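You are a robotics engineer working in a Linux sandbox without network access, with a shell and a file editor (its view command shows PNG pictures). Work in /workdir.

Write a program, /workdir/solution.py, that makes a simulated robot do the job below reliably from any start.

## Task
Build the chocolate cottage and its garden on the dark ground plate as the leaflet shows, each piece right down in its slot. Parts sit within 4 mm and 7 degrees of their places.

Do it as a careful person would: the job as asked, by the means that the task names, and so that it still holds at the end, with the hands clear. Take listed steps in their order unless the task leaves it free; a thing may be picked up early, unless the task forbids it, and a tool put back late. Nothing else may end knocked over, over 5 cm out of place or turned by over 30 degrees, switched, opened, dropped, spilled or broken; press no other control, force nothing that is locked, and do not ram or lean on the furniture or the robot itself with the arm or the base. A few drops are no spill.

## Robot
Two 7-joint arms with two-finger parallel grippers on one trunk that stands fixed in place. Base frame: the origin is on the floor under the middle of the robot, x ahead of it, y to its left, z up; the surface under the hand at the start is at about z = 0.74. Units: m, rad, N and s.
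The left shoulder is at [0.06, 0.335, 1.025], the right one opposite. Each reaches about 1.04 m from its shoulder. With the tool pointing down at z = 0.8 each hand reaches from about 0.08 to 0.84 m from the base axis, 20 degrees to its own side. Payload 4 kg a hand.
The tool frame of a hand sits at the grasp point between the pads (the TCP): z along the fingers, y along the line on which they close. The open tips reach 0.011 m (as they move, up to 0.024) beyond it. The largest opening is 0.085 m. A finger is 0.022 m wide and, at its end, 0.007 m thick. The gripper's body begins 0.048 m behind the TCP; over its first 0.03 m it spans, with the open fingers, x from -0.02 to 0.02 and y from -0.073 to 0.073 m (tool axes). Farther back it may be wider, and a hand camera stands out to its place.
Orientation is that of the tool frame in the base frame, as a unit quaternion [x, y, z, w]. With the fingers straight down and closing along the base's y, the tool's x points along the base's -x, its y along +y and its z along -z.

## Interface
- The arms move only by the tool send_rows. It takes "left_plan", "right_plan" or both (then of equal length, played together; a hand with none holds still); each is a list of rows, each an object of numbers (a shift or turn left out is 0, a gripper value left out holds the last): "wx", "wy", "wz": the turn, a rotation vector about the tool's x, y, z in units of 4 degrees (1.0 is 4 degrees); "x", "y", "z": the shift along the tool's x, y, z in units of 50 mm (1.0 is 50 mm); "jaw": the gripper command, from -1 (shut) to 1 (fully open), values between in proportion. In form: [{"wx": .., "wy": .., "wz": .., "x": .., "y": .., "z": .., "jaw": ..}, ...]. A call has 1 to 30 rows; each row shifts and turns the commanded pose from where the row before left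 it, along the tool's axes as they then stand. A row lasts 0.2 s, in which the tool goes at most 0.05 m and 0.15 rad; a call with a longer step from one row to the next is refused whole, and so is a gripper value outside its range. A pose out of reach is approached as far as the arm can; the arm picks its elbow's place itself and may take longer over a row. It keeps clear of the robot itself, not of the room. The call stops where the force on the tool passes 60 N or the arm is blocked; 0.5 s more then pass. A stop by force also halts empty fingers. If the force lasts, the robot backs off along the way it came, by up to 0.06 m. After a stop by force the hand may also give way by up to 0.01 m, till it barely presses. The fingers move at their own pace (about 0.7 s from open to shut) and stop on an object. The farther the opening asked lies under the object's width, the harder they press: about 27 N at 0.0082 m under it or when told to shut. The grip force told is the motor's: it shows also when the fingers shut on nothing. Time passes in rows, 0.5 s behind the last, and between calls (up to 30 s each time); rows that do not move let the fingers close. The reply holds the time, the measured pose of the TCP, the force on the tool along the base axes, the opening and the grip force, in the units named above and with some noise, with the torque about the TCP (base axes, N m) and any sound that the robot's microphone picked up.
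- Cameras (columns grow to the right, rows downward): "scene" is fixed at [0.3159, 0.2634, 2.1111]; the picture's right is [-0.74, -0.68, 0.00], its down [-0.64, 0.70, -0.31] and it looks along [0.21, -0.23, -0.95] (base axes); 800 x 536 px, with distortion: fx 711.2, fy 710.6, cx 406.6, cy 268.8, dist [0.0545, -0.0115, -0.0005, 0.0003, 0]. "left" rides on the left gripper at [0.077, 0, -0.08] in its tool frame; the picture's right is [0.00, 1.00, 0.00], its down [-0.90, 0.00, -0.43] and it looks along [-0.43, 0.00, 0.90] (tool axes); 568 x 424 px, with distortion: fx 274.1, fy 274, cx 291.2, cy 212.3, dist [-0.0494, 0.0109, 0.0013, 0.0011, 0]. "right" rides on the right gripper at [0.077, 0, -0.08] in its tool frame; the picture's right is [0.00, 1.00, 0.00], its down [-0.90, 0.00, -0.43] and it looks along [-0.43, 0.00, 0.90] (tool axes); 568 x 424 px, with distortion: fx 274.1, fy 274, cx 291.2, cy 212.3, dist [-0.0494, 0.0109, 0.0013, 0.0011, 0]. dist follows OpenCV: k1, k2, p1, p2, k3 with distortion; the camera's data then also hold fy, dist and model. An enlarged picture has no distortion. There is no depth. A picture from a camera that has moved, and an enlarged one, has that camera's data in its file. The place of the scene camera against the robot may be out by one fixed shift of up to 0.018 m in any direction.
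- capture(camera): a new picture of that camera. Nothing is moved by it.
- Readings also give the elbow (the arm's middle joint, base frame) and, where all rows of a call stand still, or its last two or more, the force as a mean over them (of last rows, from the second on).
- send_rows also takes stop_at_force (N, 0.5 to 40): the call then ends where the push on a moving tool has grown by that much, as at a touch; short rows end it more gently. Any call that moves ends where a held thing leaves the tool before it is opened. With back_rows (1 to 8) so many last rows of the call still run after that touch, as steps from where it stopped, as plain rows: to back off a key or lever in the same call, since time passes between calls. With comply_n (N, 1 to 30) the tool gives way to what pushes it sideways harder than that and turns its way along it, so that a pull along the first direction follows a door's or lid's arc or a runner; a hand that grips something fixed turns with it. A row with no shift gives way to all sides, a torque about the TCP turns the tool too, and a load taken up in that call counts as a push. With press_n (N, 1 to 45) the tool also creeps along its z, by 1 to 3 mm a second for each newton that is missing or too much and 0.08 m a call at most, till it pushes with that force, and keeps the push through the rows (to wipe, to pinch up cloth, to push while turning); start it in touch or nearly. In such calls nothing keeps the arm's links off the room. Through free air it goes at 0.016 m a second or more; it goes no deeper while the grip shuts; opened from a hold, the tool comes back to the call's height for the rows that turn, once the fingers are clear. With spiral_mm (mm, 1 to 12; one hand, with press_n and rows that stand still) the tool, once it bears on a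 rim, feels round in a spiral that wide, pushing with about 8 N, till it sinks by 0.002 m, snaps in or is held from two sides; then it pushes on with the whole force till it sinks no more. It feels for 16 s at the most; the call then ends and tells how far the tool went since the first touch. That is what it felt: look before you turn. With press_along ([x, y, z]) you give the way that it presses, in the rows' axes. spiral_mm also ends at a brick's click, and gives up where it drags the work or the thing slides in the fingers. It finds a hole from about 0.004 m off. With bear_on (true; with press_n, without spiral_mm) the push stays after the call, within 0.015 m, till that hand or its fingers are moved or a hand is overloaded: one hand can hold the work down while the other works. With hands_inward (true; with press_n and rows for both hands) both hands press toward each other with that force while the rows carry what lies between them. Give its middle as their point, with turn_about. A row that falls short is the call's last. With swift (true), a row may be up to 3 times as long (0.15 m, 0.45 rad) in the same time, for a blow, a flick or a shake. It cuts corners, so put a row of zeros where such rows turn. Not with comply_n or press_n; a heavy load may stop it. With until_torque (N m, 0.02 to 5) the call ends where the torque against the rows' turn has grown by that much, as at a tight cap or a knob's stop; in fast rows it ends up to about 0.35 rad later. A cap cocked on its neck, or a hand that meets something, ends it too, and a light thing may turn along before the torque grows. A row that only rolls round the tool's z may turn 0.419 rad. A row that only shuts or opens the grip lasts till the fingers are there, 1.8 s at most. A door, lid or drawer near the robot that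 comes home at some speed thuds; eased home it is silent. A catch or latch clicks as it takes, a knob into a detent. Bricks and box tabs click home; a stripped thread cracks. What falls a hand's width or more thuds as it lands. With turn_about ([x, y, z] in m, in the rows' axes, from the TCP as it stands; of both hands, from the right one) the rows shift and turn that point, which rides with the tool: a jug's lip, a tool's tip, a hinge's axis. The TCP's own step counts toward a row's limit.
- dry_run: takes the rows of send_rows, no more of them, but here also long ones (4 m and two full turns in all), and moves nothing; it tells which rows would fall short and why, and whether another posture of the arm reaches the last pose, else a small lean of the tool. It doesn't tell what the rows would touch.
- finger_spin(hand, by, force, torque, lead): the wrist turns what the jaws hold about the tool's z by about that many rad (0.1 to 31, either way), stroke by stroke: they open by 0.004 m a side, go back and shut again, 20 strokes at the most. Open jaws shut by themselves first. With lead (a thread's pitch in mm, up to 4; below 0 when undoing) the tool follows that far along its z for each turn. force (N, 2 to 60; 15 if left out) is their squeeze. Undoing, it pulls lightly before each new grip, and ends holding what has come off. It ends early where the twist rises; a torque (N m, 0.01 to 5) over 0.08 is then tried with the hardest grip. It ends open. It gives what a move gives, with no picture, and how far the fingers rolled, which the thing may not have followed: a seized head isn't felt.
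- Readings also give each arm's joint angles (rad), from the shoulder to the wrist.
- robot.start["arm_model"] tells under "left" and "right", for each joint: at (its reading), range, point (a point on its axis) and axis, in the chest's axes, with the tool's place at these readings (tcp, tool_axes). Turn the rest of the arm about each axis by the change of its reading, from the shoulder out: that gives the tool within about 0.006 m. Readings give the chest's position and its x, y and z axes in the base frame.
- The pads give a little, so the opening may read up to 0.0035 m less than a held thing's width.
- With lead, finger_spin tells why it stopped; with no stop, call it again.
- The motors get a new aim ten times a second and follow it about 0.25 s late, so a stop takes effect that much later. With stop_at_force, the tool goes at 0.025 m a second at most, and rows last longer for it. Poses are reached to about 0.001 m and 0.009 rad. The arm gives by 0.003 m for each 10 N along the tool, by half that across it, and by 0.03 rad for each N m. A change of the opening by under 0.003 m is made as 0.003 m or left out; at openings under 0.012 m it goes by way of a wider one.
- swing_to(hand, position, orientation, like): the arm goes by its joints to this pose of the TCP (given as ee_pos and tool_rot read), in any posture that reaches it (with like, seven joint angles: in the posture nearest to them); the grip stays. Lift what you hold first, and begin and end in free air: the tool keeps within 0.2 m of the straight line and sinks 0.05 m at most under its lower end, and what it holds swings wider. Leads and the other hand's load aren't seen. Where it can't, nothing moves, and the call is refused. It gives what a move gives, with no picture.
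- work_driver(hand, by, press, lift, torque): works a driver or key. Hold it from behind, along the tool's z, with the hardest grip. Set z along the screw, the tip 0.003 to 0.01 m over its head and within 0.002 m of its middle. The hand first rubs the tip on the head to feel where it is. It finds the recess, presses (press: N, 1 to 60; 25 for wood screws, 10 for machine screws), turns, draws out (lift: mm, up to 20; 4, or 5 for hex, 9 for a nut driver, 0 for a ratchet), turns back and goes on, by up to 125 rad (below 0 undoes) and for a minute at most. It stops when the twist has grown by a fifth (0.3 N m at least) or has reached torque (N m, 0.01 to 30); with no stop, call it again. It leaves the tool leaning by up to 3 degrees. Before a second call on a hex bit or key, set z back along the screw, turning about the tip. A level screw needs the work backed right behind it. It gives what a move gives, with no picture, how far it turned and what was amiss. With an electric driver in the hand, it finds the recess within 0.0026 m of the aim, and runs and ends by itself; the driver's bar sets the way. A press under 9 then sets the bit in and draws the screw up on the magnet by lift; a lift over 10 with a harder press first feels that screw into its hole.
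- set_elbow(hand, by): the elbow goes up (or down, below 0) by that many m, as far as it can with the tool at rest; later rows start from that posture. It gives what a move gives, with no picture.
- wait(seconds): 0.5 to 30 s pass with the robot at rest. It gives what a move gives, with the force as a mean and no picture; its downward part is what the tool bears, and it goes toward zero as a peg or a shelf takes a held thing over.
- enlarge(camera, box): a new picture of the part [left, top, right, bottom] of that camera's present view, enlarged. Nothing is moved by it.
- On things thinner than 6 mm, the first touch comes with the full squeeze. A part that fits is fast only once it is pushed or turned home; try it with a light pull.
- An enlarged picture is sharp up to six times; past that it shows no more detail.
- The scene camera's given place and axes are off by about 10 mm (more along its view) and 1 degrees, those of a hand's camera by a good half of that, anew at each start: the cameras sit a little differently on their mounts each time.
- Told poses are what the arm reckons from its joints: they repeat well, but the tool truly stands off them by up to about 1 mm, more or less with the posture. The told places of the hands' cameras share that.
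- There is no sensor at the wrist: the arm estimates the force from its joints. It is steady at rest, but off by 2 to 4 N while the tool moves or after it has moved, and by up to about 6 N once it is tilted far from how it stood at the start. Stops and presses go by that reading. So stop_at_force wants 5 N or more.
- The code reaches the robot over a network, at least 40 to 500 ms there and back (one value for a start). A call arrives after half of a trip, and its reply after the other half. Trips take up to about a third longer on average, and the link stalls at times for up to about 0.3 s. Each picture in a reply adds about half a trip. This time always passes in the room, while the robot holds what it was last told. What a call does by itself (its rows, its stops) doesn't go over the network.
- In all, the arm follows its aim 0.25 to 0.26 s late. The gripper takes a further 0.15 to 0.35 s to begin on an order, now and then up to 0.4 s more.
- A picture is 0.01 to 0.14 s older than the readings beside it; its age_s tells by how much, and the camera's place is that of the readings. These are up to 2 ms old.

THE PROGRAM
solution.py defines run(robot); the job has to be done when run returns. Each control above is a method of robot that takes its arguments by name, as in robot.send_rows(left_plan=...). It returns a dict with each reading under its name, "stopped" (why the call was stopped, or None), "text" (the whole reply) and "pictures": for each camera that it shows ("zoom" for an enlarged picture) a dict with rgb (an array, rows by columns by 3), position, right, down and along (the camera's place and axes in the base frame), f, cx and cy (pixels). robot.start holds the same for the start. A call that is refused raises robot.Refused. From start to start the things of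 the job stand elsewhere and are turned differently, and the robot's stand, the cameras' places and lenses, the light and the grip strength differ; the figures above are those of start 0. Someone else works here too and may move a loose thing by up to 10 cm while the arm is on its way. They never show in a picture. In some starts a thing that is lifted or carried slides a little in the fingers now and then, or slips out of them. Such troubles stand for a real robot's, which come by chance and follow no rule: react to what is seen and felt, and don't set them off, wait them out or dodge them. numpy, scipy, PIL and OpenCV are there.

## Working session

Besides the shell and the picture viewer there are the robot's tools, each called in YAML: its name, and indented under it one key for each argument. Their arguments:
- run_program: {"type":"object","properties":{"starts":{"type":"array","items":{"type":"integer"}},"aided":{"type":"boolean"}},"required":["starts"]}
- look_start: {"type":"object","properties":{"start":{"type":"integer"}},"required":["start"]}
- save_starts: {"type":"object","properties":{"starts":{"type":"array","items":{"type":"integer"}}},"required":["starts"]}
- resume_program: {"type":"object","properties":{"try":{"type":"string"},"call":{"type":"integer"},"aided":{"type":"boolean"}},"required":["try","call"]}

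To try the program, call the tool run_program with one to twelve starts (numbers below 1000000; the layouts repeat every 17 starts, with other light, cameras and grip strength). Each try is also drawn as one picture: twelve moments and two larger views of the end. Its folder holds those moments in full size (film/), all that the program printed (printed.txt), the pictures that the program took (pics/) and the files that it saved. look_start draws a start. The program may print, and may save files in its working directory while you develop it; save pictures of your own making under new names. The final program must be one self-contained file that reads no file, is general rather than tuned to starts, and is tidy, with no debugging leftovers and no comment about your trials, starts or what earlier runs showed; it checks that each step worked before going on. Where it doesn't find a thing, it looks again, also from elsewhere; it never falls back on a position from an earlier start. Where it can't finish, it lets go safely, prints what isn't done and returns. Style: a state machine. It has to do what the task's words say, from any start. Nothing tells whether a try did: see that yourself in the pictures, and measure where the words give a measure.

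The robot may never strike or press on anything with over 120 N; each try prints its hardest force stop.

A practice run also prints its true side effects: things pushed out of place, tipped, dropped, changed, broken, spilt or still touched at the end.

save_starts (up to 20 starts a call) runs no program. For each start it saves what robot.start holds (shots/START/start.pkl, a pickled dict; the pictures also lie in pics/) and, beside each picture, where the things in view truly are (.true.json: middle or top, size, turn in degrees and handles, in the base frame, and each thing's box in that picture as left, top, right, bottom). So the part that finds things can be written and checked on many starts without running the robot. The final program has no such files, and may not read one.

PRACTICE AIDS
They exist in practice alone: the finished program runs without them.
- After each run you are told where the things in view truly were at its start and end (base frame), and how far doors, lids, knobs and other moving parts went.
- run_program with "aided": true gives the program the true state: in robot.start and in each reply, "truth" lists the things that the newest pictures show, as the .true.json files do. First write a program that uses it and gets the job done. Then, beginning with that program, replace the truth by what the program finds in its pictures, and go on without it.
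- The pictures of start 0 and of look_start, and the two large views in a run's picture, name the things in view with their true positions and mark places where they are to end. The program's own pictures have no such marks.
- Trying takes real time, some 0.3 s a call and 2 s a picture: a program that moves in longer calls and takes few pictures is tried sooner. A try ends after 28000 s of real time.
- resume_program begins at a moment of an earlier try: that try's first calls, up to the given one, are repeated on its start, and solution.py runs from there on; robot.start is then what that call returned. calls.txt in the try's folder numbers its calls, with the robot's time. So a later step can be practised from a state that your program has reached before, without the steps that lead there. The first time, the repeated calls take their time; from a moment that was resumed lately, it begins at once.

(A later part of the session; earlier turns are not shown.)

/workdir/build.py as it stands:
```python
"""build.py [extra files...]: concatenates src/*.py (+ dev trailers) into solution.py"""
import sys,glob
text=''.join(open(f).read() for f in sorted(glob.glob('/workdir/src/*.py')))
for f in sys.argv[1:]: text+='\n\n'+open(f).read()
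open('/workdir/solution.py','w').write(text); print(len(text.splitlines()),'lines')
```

```bash
cd /workdir; cat dev_drop2.py; cat dev_drop.py | head -60; cat dev_plan.py | head -60; python3 build.py dev_log.py
```

```text
"""dev_drop2.py seed part parts [cases]: plans for the simulated drops"""
import sys; B=sys.argv[1:]
exec(open('/workdir/dev_drop.py').read().split("if __name__=='__main__':\n    rng")[0])
cases=pickle.load(open(f'/tmp/drops{B[0]}.pkl','rb'))
only=list(map(int,B[3:]))
for n,(s,k,where,T,E) in enumerate(cases):
    if n%int(B[2])!=int(B[1]) or only and n not in only: continue
    job,piece=state_at(s,k); cell=job.cell; piece.put(piece.kind.levelled(E)); cell.strays.add(piece); t=time.process_time(); out=[]
    at=piece.middle*1000-(0,0,740)
    if at[2]<-10: print(n,'floor'); continue
    for _ in range(4):
        try: job.choose()
        except Setback: out.append('NONE'); break
        p=job.plan; out.append(f"{p.cost:.1f} {p.picker.hand[0]} {d(p.pick)} {p.placer.hand[0]} {d(p.place)}{' RELAY' if p.relayed else ''}")
        if not p.relayed: break
        piece.put(p.place.part)
    print(n,s,job.step.name,at,'tilt %.0f'%np.degrees(np.arccos(E[2,2])),' | '.join(out),'cpu %.0f'%(time.process_time()-t),flush=True)
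"""dev_drop.py seed count: simulates drops of my own models along straight carries; saves cases (layout, step, pose)"""
import sys,pickle,os
A=sys.argv[1:]; sys.argv=['x']
exec(open('/workdir/dev_plan2.py').read().split("if __name__=='__main__':")[0])
import mujoco
def state_at(s,k):
    job=fresh(s); cell=job.cell
    for st in job.steps[:k]:
        piece=min([x for x in cell.things if x.kind is st.kind and x.parent is not cell.plate],key=lambda x:x.middle[0])
        piece.put(cell.plate.pose@st.seat,cell.plate)
    job.step=job.steps[k]
    piece=min([x for x in cell.things if x.kind is job.step.kind and x.parent is not cell.plate],key=lambda x:x.middle[0])
    return job,piece
def simulate(cell,piece,T,v,w):
    assets=[];geoms=[]
    def mesh(P):
        n=f'm{len(assets)}'; assets.append(f'<mesh name="{n}" vertex="{" ".join("%.5f"%x for x in P.ravel())}"/>'); return n
    for t in cell.things:
        if t is not piece and np.linalg.norm(t.middle-T[:3,3])<0.45:
            geoms+=[f'<geom type="mesh" mesh="{mesh(apply(t.pose,s.points))}"/>' for s in t.shape.bulk]
    own=''.join(f'<geom type="mesh" mesh="{mesh(s.points)}" density="1200"/>' for s in piece.shape.bulk)
    ex=cell.plate.middle[0]-0.22; q=Rotation.from_matrix(T[:3,:3]).as_quat()[[3,0,1,2]]
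    xml=f'''<mujoco><option timestep="0.001" cone="elliptic"><flag multiccd="enable"/></option><default><geom condim="6" friction="0.6 0.002 0.0002" solref="0.005 1"/></default><asset>{"".join(assets)}</asset><worldbody>
    <geom type="box" size="0.4 0.6 0.02" pos="{ex+0.4} 0 0.72"/><geom type="box" size="0.01 0.2 0.2" pos="{cell.plate.middle[0]+0.19} 0 0.9"/>{"".join(geoms)}
    <body pos="{" ".join(map(str,T[:3,3]))}" quat="{" ".join(map(str,q))}"><freejoint/>{own}</body></worldbody></mujoco>'''
    m=mujoco.MjModel.from_xml_string(xml); d=mujoco.MjData(m); d.qvel[:3]=v; d.qvel[3:]=w
    mujoco.mj_step(m,d,2500)
    return pose(Rotation.from_quat(d.qpos[[4,5,6,3]]).as_matrix(),d.qpos[:3].copy())
if __name__=='__main__':
    rng=np.random.default_rng(int(A[0])); cases=[]
    for n in range(int(A[1])):
        s,k=int(rng.integers(17)),n%17; job,piece=state_at(s,k); cell=job.cell; seat=piece.kind.nearest(job.seat,piece.pose)
        def rise(part,root,least):
            around=[t for t in cell.things if t is not piece and np.linalg.norm(t.middle-part[:3,3])<0.14]+[root]
            return max(least,max(t.corners[:,2].max() for t in around)+0.02-apply(part,piece.shape.corners)[:,2].min())
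        a,b=raised(piece.pose,rise(piece.pose,piece.chain[0],0.07)),raised(seat,rise(seat,cell.plate,0.04))
        if rng.random()<0.4: where='lift'; T=blend(raised(piece.pose,0.03),a,rng.random()); v=Z*0.1
        else:
            where='way'; T=blend(a,b,rng.random()); T=raised(T,max(0,0.88-apply(T,piece.shape.corners)[:,2].min())); v=unit(b[:3,3]-a[:3,3])*0.12
        T=T@shift(piece.shape.middle)@twist(np.r_[0,0,0,rng.normal(0,0.1,3)])@shift(-piece.shape.middle)
        E=simulate(cell,piece,T,v+rng.normal(0,0.02,3),rng.normal(0,1.5,3)); cases.append((s,k,where,T,E))
        m0,m1=apply(T,piece.shape.middle),apply(E,piece.shape.middle)
        print(s,job.step.name,where,'from',m0*1000,'moved %.0f'%(np.linalg.norm((m1-m0)[:2])*1000),'z %.0f'%(m1[2]*1000-740),'tilt %.0f'%np.degrees(np.arccos(E[2,2])),flush=True)
    pickle.dump(cases,open(f'/tmp/drops{A[0]}.pkl','wb'))
import glob,pickle,time,sys
exec(''.join(open(f).read() for f in sorted(glob.glob('/workdir/src/[abcef]_*.py'))))
from truth import things as truth
np.set_printoptions(precision=2,suppress=True,linewidth=160)
# hat / pot places read off the top-down mosaics (pixel in tile)
HP={0:((157,134),(106,136)),1:((149,149),(113,146)),2:((144,111),(116,75)),3:((148,140),(175,146)),4:((162,141),(155,95)),5:((190,121),(127,112)),6:((177,86),(126,139)),7:((140,149),(136,70)),8:((167,130),(141,88)),9:((155,129),(132,129)),10:((141,118),(152,78)),11:((174,130),(143,116)),12:((162,103),(124,73)),13:((190,117),(153,113)),14:((171,115),(164,82)),15:((178,129),(144,94)),16:((190,108),(129,71))}
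def layout(s):
    T=truth(s); g=lambda n:[t for t in T if t['name']==n]; P=lambda t:shift([t['centre'][0],t['centre'][1],0.74])@turn(Z,t['yaw'])
    plate=Thing(PLATE.shape,P(g('chocolate ground plate')[0]),kind=PLATE); out=[plate]
    gab=min(g('chocolate gable'),key=lambda t:t['centre'][0]) if len(g('chocolate gable'))==2 else None
    hr=P(gab)@standing(55,-25,0) if gab else P(g('chocolate chimney')[0])@standing(-65,-60,0)
    lt=g('lower tree half'); gr=P(lt[0])@standing(40,-50,0) if lt else P(g('upper tree half')[0])@standing(-50,-50,0)
    for k,M in ((HOUSE_RACK,hr),(GARDEN_RACK,gr)):
        r=Thing(k.shape,M,kind=k); out.append(r)
        out+=[Thing(c.shape,standing(x,y,RACK_FLOOR),r,c) for c,x,y in RACKS[k]]
    out+=[Thing(ROOF.shape,P(t),kind=ROOF) for t in g('chocolate roof')]
    w=g('wafer roll'); w=P(w[0]) if w else shift([0.7,-0.5,0.74])@turn(Z,-90)
    out.append(Thing(WAFER.shape,w@standing(0,0,5.5)@turn(X,90),kind=WAFER))
    for k,(u,v) in zip((HAT,POT),HP[s%17]): out.append(Thing(k.shape,shift([1.15-v*0.0025,0.6-u*0.0025,0.74]),kind=k))
    return out
def start(s): return pickle.load(open(f'/workdir/shots/{s}/start.pkl','rb'))
if __name__=='__main__':
    for k in (GABLE,WALL,DOOR,CHIMNEY,ROOF,FENCE,LOWER_TREE,UPPER_TREE,STALK,POT,HAT,WAFER):
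        t=time.time(); print(k.name,len(grips_of(k).costs),round(time.time()-t,1),end='; ')
    print(len(hand_at(0.02).skin))
    table=Thing(Shape([box((400,1300),(-800,800),(-40,0),'table')]),shift(Z*0.74))
    for s in map(int,sys.argv[1:]):
        class Rb: start=start(s)
        rig=Rig(Rb); arms={h:Arm(rig,h) for h in HANDS}; W=layout(s); plate=W[0]; done={}
        for st in leaflet_steps():
            t=time.time()
            piece=min([x for x in W if x.kind is st.kind and x not in done.values()],key=lambda x:x.middle[0]); G=grips_of(st.kind)
            seat=raised(plate.pose@st.seat,st.let_go*MM); env=[x for x in W if x is not piece]+[table]
            def rise(T):
                top=max(x.corners[:,2].max() for x in env[:-1]+[plate] if np.linalg.norm((x.middle-T[:3,3])[:2])<0.13 or x is plate)
                return max(0.04,top+0.02-apply(T,st.kind.shape.corners)[:,2].min())
            V={h:(Visit(arms[h],st.kind,G,piece.pose,env,PICK_GAP,max(0.08,rise(piece.pose))),Visit(arms[h],st.kind,G,seat,env,RELEASE_GAP,rise(seat))) for h in HANDS}
            t1=time.time()-t
            (c,g),h=min(((cheapest_grip(G.costs,V[h]),h) for h in HANDS),key=lambda e:e[0][0])
            def d(v,g):
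                w=v.way(g); T=w.part@w.grip; return 'tilt %2.0f camz %4.1f spare %3.0f back %2.0f room %.1f'%(np.degrees(np.arccos(-T[2,2])),T[2,0],1000*v.model.spare_reach(raised(T,w.rise)),w.back*1000,1000*clearance(hand_at(G.widths[g]+2*v.gap).skin,T,env,.01)[0])
            if g is not None: txt=f'{h[0]} {c:.1f} w{G.widths[g]*1000:.0f} g{G.costs[g]:.1f} tip {apply(G.tools[g],Z*tip_reach(G.widths[g]))*1000} | {d(V[h][0],g)} | {d(V[h][1],g)}'
            else: txt='NO DIRECT'
            if c>5:
                (c2,p),h=min(((cheapest_pass(st.kind,arms,h,G,G.costs,[V[h][0]],V[OTHER[h]][1],env),h) for h in HANDS),key=lambda e:e[0][0])
                txt+=f'\n      PASS {h[0]} {c2:.1f} '+(f'w{G.widths[p.give]*1000:.0f} {G.widths[p.take]*1000:.0f} {d(V[h][0],p.give)} | {d(V[OTHER[h]][1],p.take)} {p.part[:3,3]}' if p else 'NONE')
            print(s,f'{st.name:16s}{t1:.1f}/{time.time()-t:.1f}s',txt)
            piece.put(raised(seat,-st.let_go*MM),plate); done[st.name]=piece
2735 lines
```

run_program:
  starts: [41,42,43,44,45,46,47,48]

```text
start 41: the program ran to its end; ended at 2685 s after 1173 calls; force stops 0; side effects: ct tree1 broken; ct tree1 is still touched; picture: runs/023_start41/film.png
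truly, at the start (base frame, m): chocolate ground plate middle [0.674, -0.057, 0.748], turned -90.0 degrees; chocolate gable middle [0.694, 0.29, 0.792], turned -89.0 degrees; chocolate gable middle [0.644, 0.289, 0.792], turned -89.0 degrees; chocolate side wall middle [0.594, 0.289, 0.775], turned -89.0 degrees; chocolate side wall middle [0.544, 0.288, 0.775], turned -89.0 degrees; pink chocolate door middle [0.546, 0.168, 0.77], turned -89.0 degrees; chocolate chimney middle [0.681, 0.17, 0.799], turned -89.0 degrees; toadstool stalk middle [0.611, 0.169, 0.76], turned -89.0 degrees; lower tree half middle [0.668, -0.336, 0.787], turned -99.0 degrees; upper tree half middle [0.654, -0.425, 0.794], turned -99.0 degrees; chocolate fence middle [0.619, -0.328, 0.762], turned -99.0 degrees; chocolate fence middle [0.605, -0.417, 0.762], turned -99.0 degrees; chocolate fence middle [0.569, -0.321, 0.762], turned -99.0 degrees; chocolate roof middle [0.786, -0.275, 0.749], turned -77.0 degrees; chocolate roof middle [0.807, -0.376, 0.749], turned -103.0 degrees; wafer roll middle [0.822, -0.474, 0.745], turned -115.0 degrees
truly, at the end (base frame, m): chocolate ground plate middle [0.674, -0.057, 0.748], turned -90.0 degrees; chocolate gable middle [0.65, -0.063, 0.796], turned -90.0 degrees; chocolate gable middle [0.743, -0.062, 0.796], turned -90.0 degrees; chocolate side wall middle [0.696, -0.028, 0.779], turned 0.0 degrees; chocolate side wall middle [0.696, -0.096, 0.779], turned 0.0 degrees; pink chocolate door middle [0.64, -0.062, 0.774], turned -90.0 degrees; chocolate chimney middle [0.715, -0.134, 0.803], turned -90.0 degrees; toadstool stalk middle [0.647, -0.151, 0.764], turned -104.0 degrees; lower tree half middle [0.699, 0.029, 0.791], turned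 -92.0 degrees; upper tree half middle [0.411, 0.379, 1.001], turned 116.0 degrees; chocolate fence middle [0.619, -0.329, 0.762], turned -99.0 degrees; chocolate fence middle [0.605, -0.417, 0.762], turned -99.0 degrees; chocolate fence middle [0.57, -0.321, 0.762], turned -99.0 degrees; chocolate roof middle [0.697, -0.085, 0.824], turned -90.0 degrees; chocolate roof middle [0.695, -0.04, 0.824], turned 90.0 degrees; wafer roll middle [0.696, -0.062, 0.85], turned -90.0 degrees
The back gable is in its place.
The front gable is in its place.
The right wall is in its place.
The left wall is in its place.
The chimney is in its place.
The door is in its place.
The right roof is in its place.
Setback in PICK: the roof is no longer where it was
The left roof is in its place.
The chimney top is in its place.
The wafer roll is in its place.
The toadstool stalk is in its place.
The lower tree half is in its place.
The toadstool hat is in its place.
Setback in PICK: the jaws closed to 4.1 mm on the upper tree half
Setback in PICK: the right arm was stopped: stopped in row 10 (right hand): the force on the tool changed by as much as was asked; the commanded pose now lies on the row's line, as far along as the tool got
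Setback in PICK: the right arm was stopped: stopped in row 10 (right hand): the force on the tool changed by as much as was asked; the commanded pose now lies on the row's line, as far along as the tool got
Setback in PICK: the jaws closed to 25.5 mm on the upper tree half
Setback in CARRY: the upper tree half slipped out of the left hand
Setback in PICK: the jaws closed to 25.8 mm on the upper tree half
Setback in PICK: the jaws closed to 25.8 mm on the upper tree half
Setback in PICK: the jaws closed to 25.8 mm on the upper tree half
Setback in PICK: the jaws closed to 25.8 mm on the upper tree half
Setback in CARRY: the upper tree half slipped out of the left hand
Not done: upper tree half, middle fence, left fence, right fence
END t 2684.6 calls 1173 pics 309 cpu 401

start 42: the program ran to its end; ended at 10497 s after 3024 calls; force stops 0; side effects: none; picture: runs/023_start42/film.png
truly, at the start (base frame, m): chocolate ground plate middle [0.685, -0.059, 0.748], turned -81.0 degrees; chocolate gable middle [0.723, 0.297, 0.792], turned -89.0 degrees; chocolate gable middle [0.673, 0.296, 0.792], turned -89.0 degrees; chocolate side wall middle [0.623, 0.295, 0.775], turned -89.0 degrees; chocolate side wall middle [0.573, 0.295, 0.775], turned -89.0 degrees; pink chocolate door middle [0.575, 0.175, 0.77], turned -89.0 degrees; chocolate chimney middle [0.71, 0.177, 0.799], turned -89.0 degrees; toadstool stalk middle [0.64, 0.176, 0.76], turned -89.0 degrees; lower tree half middle [0.648, -0.298, 0.787], turned -88.0 degrees; upper tree half middle [0.652, -0.388, 0.794], turned -88.0 degrees; chocolate fence middle [0.598, -0.3, 0.762], turned -88.0 degrees; chocolate fence middle [0.602, -0.39, 0.762], turned -88.0 degrees; chocolate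 fence middle [0.548, -0.302, 0.762], turned -88.0 degrees; chocolate roof middle [0.757, -0.288, 0.749], turned -83.0 degrees; chocolate roof middle [0.774, -0.384, 0.749], turned -75.0 degrees; wafer roll middle [0.67, -0.489, 0.745], turned -117.0 degrees
truly, at the end (base frame, m): chocolate ground plate middle [0.685, -0.059, 0.748], turned -81.0 degrees; chocolate gable middle [0.662, -0.067, 0.796], turned -81.0 degrees; chocolate gable middle [0.753, -0.053, 0.796], turned -81.0 degrees; chocolate side wall middle [0.703, -0.027, 0.779], turned 8.0 degrees; chocolate side wall middle [0.713, -0.094, 0.779], turned 9.0 degrees; pink chocolate door middle [0.652, -0.069, 0.774], turned -82.0 degrees; chocolate chimney middle [0.737, -0.129, 0.803], turned -171.0 degrees; lower tree half middle [0.697, 0.03, 0.791], turned -83.0 degrees; upper tree half middle [0.631, -0.382, 0.792], turned -92.0 degrees; chocolate fence middle [0.598, -0.3, 0.762], turned -88.0 degrees; chocolate fence middle [0.602, -0.39, 0.762], turned -88.0 degrees; chocolate fence middle [0.548, -0.302, 0.762], turned -88.0 degrees; chocolate roof middle [0.712, -0.083, 0.824], turned -81.0 degrees; chocolate roof middle [0.704, -0.038, 0.824], turned 99.0 degrees; wafer roll middle [0.707, -0.06, 0.85], turned -81.0 degrees; chimney top middle [0.736, -0.128, 0.858], turned -155.0 degrees
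The back gable is in its place.
The front gable is in its place.
The right wall is in its place.
The left wall is in its place.
The chimney is in its place.
The door is in its place.
The right roof is in its place.
The left roof is in its place.
The chimney top is in its place.
The wafer roll is in its place.
The toadstool stalk is in its place.
The lower tree half is in its place.
The toadstool hat is in its place.
Setback in PICK: the jaws closed to 3.9 mm on the upper tree half
Setback in SURVEY: the upper tree half is not found
Setback in SURVEY: the upper tree half is not found
Setback in SURVEY: the upper tree half is not found
Setback in SURVEY: the upper tree half is not found
Setback in SURVEY: the upper tree half is not found
Setback in SURVEY: the upper tree half is not found
Setback in SURVEY: the upper tree half is not found
Setback in SURVEY: the upper tree half is not found
Setback in SURVEY: the upper tree half is not found
Setback in SURVEY: the upper tree half is not found
Setback in SURVEY: the upper tree half is not found
Setback in SURVEY: the upper tree half is not found
Setback in SURVEY: the upper tree half is not found
Setback in SURVEY: the upper tree half is not found
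Not done: upper tree half, middle fence, left fence, right fence
END t 10496.9 calls 3023 pics 1151 cpu 1880

start 43: the program ran to its end; ended at 1639 s after 954 calls; force stops 0; side effects: none; picture: runs/023_start43/film.png
truly, at the start (base frame, m): chocolate ground plate middle [0.697, -0.046, 0.748], turned -76.0 degrees; chocolate gable middle [0.735, 0.346, 0.792], turned -74.0 degrees; chocolate gable middle [0.687, 0.332, 0.792], turned -74.0 degrees; chocolate side wall middle [0.639, 0.319, 0.775], turned -74.0 degrees; chocolate side wall middle [0.59, 0.305, 0.775], turned -74.0 degrees; pink chocolate door middle [0.623, 0.19, 0.77], turned -74.0 degrees; chocolate chimney middle [0.753, 0.226, 0.799], turned -74.0 degrees; toadstool stalk middle [0.686, 0.207, 0.76], turned -74.0 degrees; lower tree half middle [0.657, -0.305, 0.787], turned -102.0 degrees; upper tree half middle [0.639, -0.393, 0.794], turned -102.0 degrees; chocolate fence middle [0.608, -0.294, 0.762], turned -102.0 degrees; chocolate fence middle [0.59, -0.382, 0.762], turned -102.0 degrees; chocolate fence middle [0.559, -0.284, 0.762], turned -102.0 degrees; chocolate roof middle [0.777, -0.266, 0.749], turned -89.0 degrees; chocolate roof middle [0.852, -0.359, 0.749], turned -107.0 degrees; wafer roll middle [0.761, -0.462, 0.745], turned -111.0 degrees
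truly, at the end (base frame, m): chocolate ground plate middle [0.697, -0.046, 0.748], turned -76.0 degrees; chocolate gable middle [0.675, -0.057, 0.796], turned -76.0 degrees; chocolate gable middle [0.764, -0.034, 0.796], turned -75.0 degrees; chocolate side wall middle [0.711, -0.013, 0.779], turned 14.0 degrees; chocolate side wall middle [0.728, -0.079, 0.779], turned 15.0 degrees; pink chocolate door middle [0.665, -0.06, 0.774], turned -75.0 degrees; chocolate chimney middle [0.755, -0.111, 0.803], turned -76.0 degrees; toadstool stalk middle [0.694, -0.144, 0.764], turned -75.0 degrees; lower tree half middle [0.701, 0.043, 0.791], turned -74.0 degrees; upper tree half middle [0.7, 0.043, 0.798], turned -166.0 degrees; chocolate fence middle [0.638, -0.113, 0.766], turned -76.0 degrees; chocolate fence middle [0.603, 0.022, 0.766], turned -76.0 degrees; chocolate fence middle [0.616, -0.026, 0.766], turned -76.0 degrees; chocolate roof middle [0.725, -0.068, 0.824], turned -76.0 degrees; chocolate roof middle [0.715, -0.024, 0.824], turned 104.0 degrees; wafer roll middle [0.72, -0.046, 0.85], turned -76.0 degrees
The back gable is in its place.
The front gable is in its place.
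The right wall is in its place.
The left wall is in its place.
The chimney is in its place.
The door is in its place.
The right roof is in its place.
Setback in PICK: the roof is no longer where it was
The left roof is in its place.
The chimney top is in its place.
The wafer roll is in its place.
The toadstool stalk is in its place.
The lower tree half is in its place.
The toadstool hat is in its place.
The upper tree half is in its place.
The middle fence is in its place.
The left fence is in its place.
The right fence is in its place.
The cottage and its garden are built.
END t 1638.8 calls 954 pics 280 cpu 250

start 44: the program ran to its end; ended at 809 s after 451 calls; force stops 0; side effects: none; picture: runs/023_start44/film.png
truly, at the start (base frame, m): chocolate ground plate middle [0.669, -0.074, 0.748], turned -93.0 degrees; chocolate gable middle [0.71, 0.306, 0.792], turned -83.0 degrees; chocolate gable middle [0.661, 0.3, 0.792], turned -83.0 degrees; chocolate side wall middle [0.611, 0.294, 0.775], turned -83.0 degrees; chocolate side wall middle [0.561, 0.288, 0.775], turned -83.0 degrees; pink chocolate door middle [0.576, 0.169, 0.77], turned -83.0 degrees; chocolate chimney middle [0.71, 0.185, 0.799], turned -83.0 degrees; toadstool stalk middle [0.64, 0.177, 0.76], turned -83.0 degrees; lower tree half middle [0.668, -0.318, 0.787], turned -97.0 degrees; upper tree half middle [0.658, -0.407, 0.794], turned -97.0 degrees; chocolate fence middle [0.619, -0.312, 0.762], turned -97.0 degrees; chocolate fence middle [0.608, -0.401, 0.762], turned -97.0 degrees; chocolate fence middle [0.569, -0.306, 0.762], turned -97.0 degrees; chocolate roof middle [0.78, -0.282, 0.749], turned -83.0 degrees; chocolate roof middle [0.79, -0.372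, 0.749], turned -84.0 degrees; wafer roll middle [0.897, -0.463, 0.745], turned -60.0 degrees
truly, at the end (base frame, m): chocolate ground plate middle [0.669, -0.074, 0.748], turned -93.0 degrees; chocolate gable middle [0.645, -0.078, 0.796], turned -93.0 degrees; chocolate gable middle [0.737, -0.082, 0.796], turned -93.0 degrees; chocolate side wall middle [0.693, -0.046, 0.779], turned -3.0 degrees; chocolate side wall middle [0.689, -0.114, 0.779], turned -3.0 degrees; pink chocolate door middle [0.634, -0.077, 0.774], turned -93.0 degrees; chocolate chimney middle [0.705, -0.153, 0.803], turned -93.0 degrees; toadstool stalk middle [0.64, 0.177, 0.76], turned -83.0 degrees; lower tree half middle [0.668, -0.318, 0.787], turned -97.0 degrees; upper tree half middle [0.658, -0.407, 0.794], turned -97.0 degrees; chocolate fence middle [0.619, -0.312, 0.762], turned -97.0 degrees; chocolate fence middle [0.608, -0.401, 0.762], turned -97.0 degrees; chocolate fence middle [0.569, -0.306, 0.762], turned -97.0 degrees; chocolate roof middle [0.689, -0.103, 0.824], turned -93.0 degrees; chocolate roof middle [0.692, -0.057, 0.824], turned 87.0 degrees; wafer roll middle [0.897, -0.463, 0.745], turned -60.0 degrees
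The back gable is in its place.
The front gable is in its place.
The right wall is in its place.
The left wall is in its place.
The chimney is in its place.
The door is in its place.
The right roof is in its place.
The left roof is in its place.
Setback in PICK: the chimney top is no longer where it was
Setback in CHOOSE: no grip takes the chimney top to its place
Setback in CHOOSE: no grip takes the chimney top to its place
Setback in CHOOSE: no grip takes the chimney top to its place
Setback in CHOOSE: no grip takes the chimney top to its place
Setback in CHOOSE: no grip takes the chimney top to its place
Setback in CHOOSE: no grip takes the chimney top to its place
Setback in CHOOSE: no grip takes the chimney top to its place
Setback in CHOOSE: no grip takes the chimney top to its place
Setback in CHOOSE: no grip takes the chimney top to its place
Setback in CHOOSE: no grip takes the chimney top to its place
Setback in CHOOSE: no grip takes the chimney top to its place
Setback in CHOOSE: no grip takes the chimney top to its place
Setback in CHOOSE: no grip takes the chimney top to its place
Setback in CHOOSE: no grip takes the chimney top to its place
Not done: chimney top, wafer roll, toadstool stalk, lower tree half, toadstool hat, upper tree half, middle fence, left fence, right fence
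END t 808.9 calls 451 pics 142 cpu 280

start 45: the program ran to its end; ended at 1592 s after 837 calls; force stops 0; side effects: none; picture: runs/023_start45/film.png
truly, at the start (base frame, m): chocolate ground plate middle [0.663, -0.052, 0.748], turned -101.0 degrees; chocolate gable middle [0.747, 0.33, 0.792], turned -86.0 degrees; chocolate gable middle [0.698, 0.327, 0.792], turned -86.0 degrees; chocolate side wall middle [0.648, 0.324, 0.775], turned -86.0 degrees; chocolate side wall middle [0.598, 0.32, 0.775], turned -86.0 degrees; pink chocolate door middle [0.606, 0.201, 0.77], turned -86.0 degrees; chocolate chimney middle [0.74, 0.209, 0.799], turned -86.0 degrees; toadstool stalk middle [0.671, 0.205, 0.76], turned -86.0 degrees; lower tree half middle [0.638, -0.295, 0.787], turned -89.0 degrees; upper tree half middle [0.64, -0.385, 0.794], turned -89.0 degrees; chocolate fence middle [0.588, -0.297, 0.762], turned -89.0 degrees; chocolate fence middle [0.59, -0.386, 0.762], turned -89.0 degrees; chocolate fence middle [0.538, -0.298, 0.762], turned -89.0 degrees; chocolate roof middle [0.801, -0.275, 0.749], turned -68.0 degrees; chocolate roof middle [0.792, -0.393, 0.749], turned -95.0 degrees; wafer roll middle [0.739, -0.481, 0.745], turned -122.0 degrees
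truly, at the end (base frame, m): chocolate ground plate middle [0.663, -0.052, 0.748], turned -101.0 degrees; chocolate gable middle [0.638, -0.053, 0.796], turned -101.0 degrees; chocolate gable middle [0.728, -0.07, 0.796], turned -101.0 degrees; chocolate side wall middle [0.677, -0.095, 0.779], turned -11.0 degrees; pink chocolate door middle [0.628, -0.051, 0.774], turned -101.0 degrees; chocolate chimney middle [0.687, -0.136, 0.803], turned -101.0 degrees; toadstool stalk middle [0.617, -0.14, 0.764], turned -116.0 degrees; lower tree half middle [0.703, 0.027, 0.791], turned -101.0 degrees; upper tree half middle [0.703, 0.027, 0.798], turned 169.0 degrees; chocolate fence middle [0.607, 0.05, 0.766], turned -101.0 degrees; chocolate fence middle [0.581, -0.087, 0.766], turned -101.0 degrees; chocolate fence middle [0.598, 0.001, 0.766], turned -101.0 degrees; chocolate roof middle [0.687, -0.039, 0.824], turned 79.0 degrees; chocolate roof middle [0.679, -0.084, 0.824], turned -101.0 degrees; wafer roll middle [0.682, -0.062, 0.85], turned -101.0 degrees; chimney top middle [0.687, -0.135, 0.858], turned -146.0 degrees
The back gable is in its place.
The front gable is in its place.
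The right wall is in its place.
The left wall is in its place.
The chimney is in its place.
The door is in its place.
The right roof is in its place.
The left roof is in its place.
The chimney top is in its place.
The wafer roll is in its place.
The toadstool stalk is in its place.
The lower tree half is in its place.
The toadstool hat is in its place.
The upper tree half is in its place.
The middle fence is in its place.
The left fence is in its place.
The right fence is in its place.
The cottage and its garden are built.
END t 1592.0 calls 837 pics 240 cpu 222

start 46: the program ran to its end; ended at 1813 s after 980 calls; force stops 0; side effects: none; picture: runs/023_start46/film.png
truly, at the start (base frame, m): chocolate ground plate middle [0.669, -0.032, 0.748], turned -95.0 degrees; chocolate gable middle [0.764, 0.335, 0.792], turned -96.0 degrees; chocolate gable middle [0.714, 0.34, 0.792], turned -96.0 degrees; chocolate side wall middle [0.665, 0.346, 0.775], turned -96.0 degrees; chocolate side wall middle [0.615, 0.352, 0.775], turned -96.0 degrees; pink chocolate door middle [0.601, 0.232, 0.77], turned -96.0 degrees; chocolate chimney middle [0.736, 0.217, 0.799], turned -96.0 degrees; toadstool stalk middle [0.666, 0.225, 0.76], turned -96.0 degrees; lower tree half middle [0.66, -0.302, 0.787], turned -83.0 degrees; upper tree half middle [0.671, -0.392, 0.794], turned -83.0 degrees; chocolate fence middle [0.61, -0.309, 0.762], turned -83.0 degrees; chocolate fence middle [0.621, -0.398, 0.762], turned -83.0 degrees; chocolate fence middle [0.561, -0.315, 0.762], turned -83.0 degrees; chocolate roof middle [0.821, -0.244, 0.749], turned -103.0 degrees; chocolate roof middle [0.79, -0.338, 0.749], turned -93.0 degrees; wafer roll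 middle [0.663, -0.498, 0.745], turned -83.0 degrees
truly, at the end (base frame, m): chocolate ground plate middle [0.669, -0.032, 0.748], turned -95.0 degrees; chocolate gable middle [0.645, -0.035, 0.796], turned -95.0 degrees; chocolate gable middle [0.737, -0.043, 0.796], turned 85.0 degrees; chocolate side wall middle [0.688, -0.073, 0.779], turned -5.0 degrees; pink chocolate door middle [0.634, -0.034, 0.774], turned -95.0 degrees; chocolate chimney middle [0.702, -0.112, 0.803], turned -95.0 degrees; toadstool stalk middle [0.633, -0.123, 0.764], turned -95.0 degrees; lower tree half middle [0.702, 0.051, 0.791], turned -96.0 degrees; upper tree half middle [0.702, 0.052, 0.798], turned -5.0 degrees; chocolate fence middle [0.604, 0.064, 0.766], turned -95.0 degrees; chocolate fence middle [0.592, -0.075, 0.766], turned 85.0 degrees; chocolate fence middle [0.599, 0.014, 0.766], turned -95.0 degrees; chocolate roof middle [0.693, -0.016, 0.824], turned 85.0 degrees; chocolate roof middle [0.689, -0.061, 0.824], turned -95.0 degrees; wafer roll middle [0.691, -0.039, 0.85], turned -95.0 degrees; chimney top middle [0.703, -0.112, 0.858], turned -117.0 degrees
The back gable is in its place.
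The front gable is in its place.
The right wall is in its place.
The left wall is in its place.
The chimney is in its place.
The door is in its place.
The right roof is in its place.
The left roof is in its place.
The chimney top is in its place.
The wafer roll is in its place.
The toadstool stalk is in its place.
The lower tree half is in its place.
The toadstool hat is in its place.
The upper tree half is in its place.
The middle fence is in its place.
The left fence is in its place.
The right fence is in its place.
The cottage and its garden are built.
END t 1813.1 calls 980 pics 276 cpu 305

start 47: the program ran to its end; ended at 6681 s after 1979 calls; force stops 0; side effects: none; picture: runs/023_start47/film.png
truly, at the start (base frame, m): chocolate ground plate middle [0.699, -0.062, 0.748], turned -94.0 degrees; chocolate gable middle [0.755, 0.285, 0.792], turned -102.0 degrees; chocolate gable middle [0.706, 0.295, 0.792], turned -102.0 degrees; chocolate side wall middle [0.657, 0.305, 0.775], turned -102.0 degrees; chocolate side wall middle [0.608, 0.315, 0.775], turned -102.0 degrees; pink chocolate door middle [0.584, 0.198, 0.77], turned -102.0 degrees; chocolate chimney middle [0.716, 0.171, 0.799], turned -102.0 degrees; toadstool stalk middle [0.648, 0.185, 0.76], turned -102.0 degrees; lower tree half middle [0.664, -0.316, 0.787], turned -103.0 degrees; upper tree half middle [0.644, -0.404, 0.794], turned -103.0 degrees; chocolate fence middle [0.616, -0.305, 0.762], turned -103.0 degrees; chocolate fence middle [0.595, -0.393, 0.762], turned -103.0 degrees; chocolate fence middle [0.567, -0.294, 0.762], turned -103.0 degrees; chocolate roof middle [0.785, -0.256, 0.749], turned -100.0 degrees; chocolate roof middle [0.861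, -0.384, 0.749], turned -94.0 degrees; wafer roll middle [0.651, -0.502, 0.745], turned -81.0 degrees
truly, at the end (base frame, m): chocolate ground plate middle [0.699, -0.062, 0.748], turned -94.0 degrees; chocolate gable middle [0.675, -0.065, 0.796], turned -94.0 degrees; chocolate gable middle [0.766, -0.072, 0.796], turned -95.0 degrees; chocolate side wall middle [0.723, -0.035, 0.779], turned -4.0 degrees; chocolate side wall middle [0.718, -0.102, 0.779], turned -4.0 degrees; pink chocolate door middle [0.664, -0.064, 0.774], turned -95.0 degrees; chocolate chimney middle [0.733, -0.141, 0.803], turned 176.0 degrees; toadstool stalk middle [0.664, -0.153, 0.764], turned -124.0 degrees; lower tree half middle [0.649, -0.312, 0.784], turned -103.0 degrees; upper tree half middle [0.645, -0.404, 0.794], turned -103.0 degrees; chocolate fence middle [0.616, -0.305, 0.762], turned -103.0 degrees; chocolate fence middle [0.596, -0.393, 0.762], turned -103.0 degrees; chocolate fence middle [0.567, -0.294, 0.762], turned -103.0 degrees; chocolate roof middle [0.718, -0.091, 0.824], turned -94.0 degrees; chocolate roof middle [0.723, -0.046, 0.824], turned 86.0 degrees; wafer roll middle [0.72, -0.068, 0.85], turned -94.0 degrees
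The back gable is in its place.
The front gable is in its place.
The right wall is in its place.
The left wall is in its place.
The chimney is in its place.
The door is in its place.
The right roof is in its place.
The left roof is in its place.
The chimney top is in its place.
The wafer roll is in its place.
The toadstool stalk is in its place.
Setback in PICK: the jaws closed to 3.9 mm on the lower tree half
Setback in PICK: the jaws closed to 3.9 mm on the lower tree half
Setback in PICK: the jaws closed to 3.9 mm on the lower tree half
Setback in PICK: the jaws closed to 3.9 mm on the lower tree half
Setback in SURVEY: the lower tree half is not found
Setback in PICK: the jaws closed to 3.9 mm on the lower tree half
Setback in SURVEY: the lower tree half is not found
Setback in SURVEY: the lower tree half is not found
Setback in SURVEY: the lower tree half is not found
Setback in PICK: the jaws closed to 3.9 mm on the lower tree half
Setback in SURVEY: the lower tree half is not found
Setback in SURVEY: the lower tree half is not found
Setback in SURVEY: the lower tree half is not found
Not done: lower tree half, toadstool hat, upper tree half, middle fence, left fence, right fence
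END t 6681.0 calls 1979 pics 672 cpu 1096

start 48: the program ran to its end; ended at 2085 s after 1138 calls; force stops 0; side effects: none; picture: runs/023_start48/film.png
truly, at the start (base frame, m): chocolate ground plate middle [0.696, -0.059, 0.748], turned -88.0 degrees; chocolate gable middle [0.742, 0.31, 0.792], turned -79.0 degrees; chocolate gable middle [0.693, 0.301, 0.792], turned -79.0 degrees; chocolate side wall middle [0.644, 0.291, 0.775], turned -79.0 degrees; chocolate side wall middle [0.595, 0.281, 0.775], turned -79.0 degrees; pink chocolate door middle [0.619, 0.163, 0.77], turned -79.0 degrees; chocolate chimney middle [0.751, 0.19, 0.799], turned -79.0 degrees; toadstool stalk middle [0.682, 0.176, 0.76], turned -79.0 degrees; lower tree half middle [0.66, -0.267, 0.787], turned -90.0 degrees; upper tree half middle [0.659, -0.357, 0.794], turned -90.0 degrees; chocolate fence middle [0.61, -0.267, 0.762], turned -90.0 degrees; chocolate fence middle [0.609, -0.357, 0.762], turned -90.0 degrees; chocolate fence middle [0.56, -0.266, 0.762], turned -90.0 degrees; chocolate roof middle [0.792, -0.285, 0.749], turned -88.0 degrees; chocolate roof middle [0.775, -0.389, 0.749], turned -98.0 degrees; wafer roll middle [0.82, -0.488, 0.745], turned -50.0 degrees
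truly, at the end (base frame, m): chocolate ground plate middle [0.696, -0.059, 0.748], turned -88.0 degrees; chocolate gable middle [0.672, -0.065, 0.796], turned -87.0 degrees; chocolate gable middle [0.764, -0.061, 0.796], turned -88.0 degrees; chocolate side wall middle [0.717, -0.029, 0.779], turned 2.0 degrees; chocolate side wall middle [0.719, -0.097, 0.779], turned -178.0 degrees; pink chocolate door middle [0.662, -0.065, 0.774], turned -88.0 degrees; chocolate chimney middle [0.739, -0.134, 0.803], turned 3.0 degrees; toadstool stalk middle [0.672, -0.154, 0.764], turned -30.0 degrees; upper tree half middle [0.718, 0.028, 0.798], turned -177.0 degrees; chocolate fence middle [0.624, -0.112, 0.766], turned -88.0 degrees; chocolate fence middle [0.619, 0.028, 0.766], turned -88.0 degrees; chocolate fence middle [0.62, -0.022, 0.766], turned -88.0 degrees; chocolate roof middle [0.717, -0.04, 0.824], turned 92.0 degrees; chocolate roof middle [0.718, -0.085, 0.824], turned -88.0 degrees; wafer roll middle [0.718, -0.063, 0.85], turned -88.0 degrees; chimney top middle [0.739, -0.134, 0.858], turned -91.0 degrees
The back gable is in its place.
The front gable is in its place.
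Setback in PICK: the side wall slipped out of the left hand
The right wall is in its place.
The left wall is in its place.
The chimney is in its place.
The door is in its place.
Setback in PICK: the roof is no longer where it was
The right roof is in its place.
Setback in PICK: the roof slipped out of the right hand
The left roof is in its place.
The chimney top is in its place.
The wafer roll is in its place.
The toadstool stalk is in its place.
The lower tree half is in its place.
The toadstool hat is in its place.
The upper tree half is in its place.
The middle fence is in its place.
The left fence is in its place.
The right fence is in its place.
The cottage and its garden are built.
END t 2084.5 calls 1138 pics 354 cpu 405
```

```bash
cd /workdir; python3 sm.py '023_start41' | tail -22 | cut -c1-420; python3 sm.py '023_start42' | tail -4 | cut -c1-400; python3 sm.py '023_start47' | tail -9 | cut -c1-400;  python3 sm.py '023_start44' | tail -18 | head -5 | cut -c1-400
```

```text
117 lower tree half t1213: 1.3 r w6 30 0 121 -> r w6 30 0 128  1.3 | 127/1.6 A 12/1.2 12/0.3 I -0/0.5 SEAT[ 0.02 -0.22 -0.05 0.01 -0.06 -0.92]
125 toadstool hat t1309: 4.2 l w36 45 0 70 -> l w36 45 35 114  7.3 | 114/0.7 A 11/0.5 I -0/0.6 SEAT[ 0.15 0.22 -0.03 0.03 0.01 0.02]
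133 upper tree half t1405: 2.5 r w6 15 0 70 -> r w6 15 0 128  2.0 | !!135 SETBACK the jaws closed to 4.1 mm on the upper tree half 136RECOVER
137 upper tree half t1443: 138SURVEY
139 upper tree half t1510: 19.5 r w28 5 35 70 -> r w28 60 0 70 RELAY [ 792. -271.] 7.0 |* !!141 SETBACK the right arm was stopped: stopped in row 10 (right hand): the force on the tool changed by as much as 142RECOVER
143 upper tree half t1552: 144SURVEY
145 upper tree half t1699: 19.0 r w28 2 35 70 -> r w28 60 0 70 RELAY [ 810. -259.] 12.1 |* !!147 SETBACK the right arm was stopped: stopped in row 10 (right hand): the force on the tool changed by as much as 148RECOVER
149 upper tree half t1748: 150SURVEY
151 upper tree half t1810: 19.1 r w28 14 0 70 -> r w28 45 0 139 RELAY [ 740. -249.] 9.6 | !!153 SETBACK the jaws closed to 25.5 mm on the upper tree half 154RECOVER
155 upper tree half t1866: 156SURVEY
157 upper tree half t1928: 7.9 r w28 8 0 70 -> l w6 30 0 128 MEET [670. 102. 836.] 6.3 | !!161 SETBACK the upper tree half slipped out of the left hand 162RECOVER
163 upper tree half t2047: 164SURVEY
165 upper tree half t2117: 9.2 l w28 15 0 106 -> r w6 30 0 128 MEET [616. 178. 822.] 4.7 | !!167 SETBACK the jaws closed to 25.8 mm on the upper tree half 168RECOVER
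169 upper tree half t2158: 170SURVEY
171 upper tree half t2221: 9.4 l w28 16 0 106 -> r w6 30 0 128 MEET [616. 178. 822.] 5.7 | !!173 SETBACK the jaws closed to 25.8 mm on the upper tree half 174RECOVER
175 upper tree half t2265: 176SURVEY
177 upper tree half t2331: 9.2 l w28 16 0 106 -> r w6 30 0 128 MEET [616. 178. 822.] 6.1 | !!179 SETBACK the jaws closed to 25.8 mm on the upper tree half 180RECOVER
181 upper tree half t2373: 182SURVEY
183 upper tree half t2439: 9.3 l w28 16 0 106 -> r w6 30 0 128 MEET [616. 178. 822.] 6.5 | !!185 SETBACK the jaws closed to 25.8 mm on the upper tree half 186RECOVER
187 upper tree half t2484: 188SURVEY
189 upper tree half t2545: 9.1 r w28 30 0 106 -> l w6 30 0 128 MEET [668. 102. 858.] 4.9 |
193 upper tree half t2604: 5.0 r - -> l w6 15 0 128 MEET [640.  65. 842.] 2.8 | !!195 SETBACK the upper tree half slipped out of the left hand 196RECOVER 197GIVE_UP
167 upper tree half t7812: 168SURVEY !!168 SETBACK the upper tree half is not found 169RECOVER
170 upper tree half t8461: 171SURVEY !!171 SETBACK the upper tree half is not found 172RECOVER
173 upper tree half t9132: 174SURVEY !!174 SETBACK the upper tree half is not found 175RECOVER
176 upper tree half t9822: 177SURVEY !!177 SETBACK the upper tree half is not found 178RECOVER 179GIVE_UP
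130 lower tree half t2543: 3.0 r w6 52 35 122 -> r w6 45 0 128  6.9 | !!132 SETBACK the jaws closed to 3.9 mm on the lower tree half 133RECOVER
134 lower tree half t2592: 135SURVEY !!135 SETBACK the lower tree half is not found 136RECOVER
137 lower tree half t3230: 138SURVEY !!138 SETBACK the lower tree half is not found 139RECOVER
140 lower tree half t3894: 141SURVEY !!141 SETBACK the lower tree half is not found 142RECOVER
143 lower tree half t4576: 144SURVEY
145 lower tree half t4649: 1.9 r w6 49 35 123 -> r w6 45 0 128  4.8 | !!147 SETBACK the jaws closed to 3.9 mm on the lower tree half 148RECOVER
149 lower tree half t4694: 150SURVEY !!150 SETBACK the lower tree half is not found 151RECOVER
152 lower tree half t5360: 153SURVEY !!153 SETBACK the lower tree half is not found 154RECOVER
155 lower tree half t6001: 156SURVEY !!156 SETBACK the lower tree half is not found 157GIVE_UP
62 right roof t542: 1.5 r w57 15 0 111 -> r w57 42 35 72  1.9 | 84/1.9 A 17/0.8 I 1/1.3 SEAT[-0.15 -0.67 0.17 0.01 -0.19 0.1 ]
70 left roof t609: 10.2 r w57 15 0 70 -> l w57 67 35 72 MEET [710.  60. 843.] 1.1 | 90/3.0 A 16/0.5 I 1/0.9 SEAT[-0.26 0.58 0.17 -0.04 -0. 0.22]
79 chimney top t724: 2.7 l w17 45 0 70 -> l w17 45 0 40  6.5 | !!81 SETBACK the chimney top is no longer where it was 82RECOVER
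83 chimney top t752: 84SURVEY
85 chimney top t773: !!85 SETBACK no grip takes the chimney top to its place 86RECOVER
```

```bash
cd /workdir; for s in 41 42 43 44 45 46 47 48; do echo "# $s"; grep -E "jaw" runs/023_start$s/log.txt | sed -E 's/ +/ /g' | awk '{for(i=1;i<=NF;i++) if($i=="open"){ if ($(i+2)>3) printf "%s:%s/%s ", $3,$(i+1),$(i+2)}}'; echo; done; cat lg.py
```

```text
# 41
l:8.2/34.6 l:8.2/32.8 l:8.2/32.1 l:8.2/34.2 l:8.2/33.3 l:8.2/34.1 l:8.2/34.4 l:8.2/34.0 l:8.2/31.8 l:8.2/33.7 l:8.2/32.6 l:8.2/32.1 r:19.7/24.9 r:20.1/16.2 l:25.5/8.3 l:25.5/25.5 l:25.5/16.0 r:57.1/16.7 r:57.1/15.0 l:57.1/20.5 r:13.3/12.5 r:12.9/15.1 r:4.8/40.9 r:4.4/40.4 r:4.4/40.4 r:4.8/41.0 r:27.2/5.4 r:24.5/20.8 r:24.8/15.1 l:4.4/40.4 l:4.4/40.0 l:4.4/39.8 r:24.8/13.3 l:6.1/35.3 l:4.8/40.2 l:4.4/40.7 
# 42
l:8.1/30.0 l:8.1/27.8 l:8.1/28.9 l:8.1/27.8 l:8.1/27.9 l:8.1/28.0 l:8.1/10.3 l:8.1/16.3 l:8.1/29.1 l:8.1/6.2 l:8.1/37.3 l:19.5/14.3 l:25.5/10.6 l:25.5/17.6 r:57.2/13.7 r:57.7/14.0 l:57.2/18.1 r:12.7/12.7 r:12.7/19.1 r:4.4/34.1 r:4.4/34.2 r:4.4/33.7 r:5.7/8.5 r:4.4/33.5 r:3.9/33.9 
# 43
l:8.2/18.8 l:8.2/17.8 l:8.2/18.0 l:8.2/18.1 l:19.5/12.6 l:19.5/16.9 l:26.1/12.8 r:57.7/13.0 r:57.3/17.5 r:57.3/13.5 l:57.3/14.1 r:13.3/13.5 r:5.1/21.3 r:5.1/21.8 r:5.1/21.4 l:3.9/19.2 r:5.5/22.0 r:5.5/21.9 r:5.5/21.6 r:45.6/6.1 r:45.2/22.2 r:45.6/13.3 r:5.9/20.9 r:5.9/21.9 r:5.9/21.1 r:5.9/21.7 r:5.9/21.6 r:5.9/22.0 
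# 44
l:7.9/18.8 l:7.9/9.1 l:7.9/24.2 l:7.9/12.4 l:7.9/23.6 l:7.9/12.7 l:7.9/24.1 l:7.9/19.5 l:20.2/11.9 l:20.2/18.5 l:25.6/14.1 r:57.6/8.8 r:57.6/14.3 r:57.6/14.2 l:57.2/14.8 
# 45
l:8.0/8.8 l:8.0/20.0 r:8.0/15.5 l:75.2/15.5 l:8.0/19.8 l:8.0/19.8 l:19.8/20.1 l:25.5/17.3 r:57.8/9.5 r:57.4/17.5 r:57.4/17.7 l:57.4/18.6 r:12.9/14.3 r:5.7/18.4 r:5.7/18.6 r:45.6/15.1 r:6.1/18.7 r:6.1/18.8 
# 46
l:8.0/12.0 l:8.0/21.5 l:8.0/21.1 l:75.2/12.4 l:75.2/15.5 l:8.0/22.2 l:8.0/20.0 l:8.0/22.1 l:8.0/21.6 l:8.0/20.1 l:20.0/10.2 l:20.0/15.4 l:26.0/12.8 l:25.5/16.1 r:57.5/13.2 r:57.5/15.5 r:57.3/15.5 l:57.3/20.4 r:12.9/15.3 r:12.9/14.0 r:5.3/25.0 r:5.3/24.6 r:5.3/25.0 r:5.3/25.0 r:5.3/24.7 r:5.3/24.5 r:45.5/7.4 r:45.5/15.5 r:6.0/25.6 r:6.0/25.7 r:6.0/25.5 r:6.0/26.3 r:6.0/26.0 r:6.0/25.9 
# 47
r:8.1/30.5 r:8.1/28.7 r:8.1/28.3 l:75.1/19.3 l:8.1/28.9 l:8.1/28.9 l:8.1/28.3 l:8.1/29.7 l:8.1/28.5 l:8.1/29.1 r:20.0/14.3 l:25.5/12.9 l:25.5/13.6 r:57.2/15.7 r:57.7/12.8 l:57.2/16.6 r:13.3/9.5 r:12.7/19.0 r:3.9/34.8 r:3.9/35.0 r:3.9/34.6 r:4.4/34.6 r:3.9/34.5 r:3.9/34.4 r:3.9/34.5 
# 48
l:8.1/17.1 l:8.1/18.4 l:8.1/18.6 l:62.4/11.8 l:62.4/14.0 r:8.1/16.8 l:8.1/19.4 l:19.6/22.5 l:20.0/14.7 l:26.0/13.0 l:25.6/19.3 r:57.6/14.7 r:57.2/14.8 r:57.6/13.0 r:57.2/19.6 r:57.2/19.5 r:13.3/14.2 r:13.3/13.1 r:5.2/21.4 r:5.2/21.2 r:5.2/21.5 r:5.2/21.7 r:5.2/21.2 r:45.6/6.2 r:45.2/21.0 r:45.6/12.7 r:6.0/21.5 r:6.0/21.6 r:6.0/21.4 r:6.0/21.3 r:6.0/21.5 r:6.0/21.1 
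"""lg.py RUN from to [regex to drop]: raw log lines of these states"""
import sys,re,glob
run=glob.glob(f'/workdir/runs/{sys.argv[1]}')[0]; a,b=int(sys.argv[2]),int(sys.argv[3]); drop=sys.argv[4] if len(sys.argv)>4 else 'agree'; n=0
for l in open(run+'/log.txt'):
    m=re.match(r'== (\d+)',l); n=int(m[1]) if m else n
    if a<=n<=b and not re.search(drop,l): print(re.sub(r'\s+',' ',l.replace('send_ ','').replace('the force on the tool changed by as much as was asked; the commanded pose now lies',''))[:230])
```

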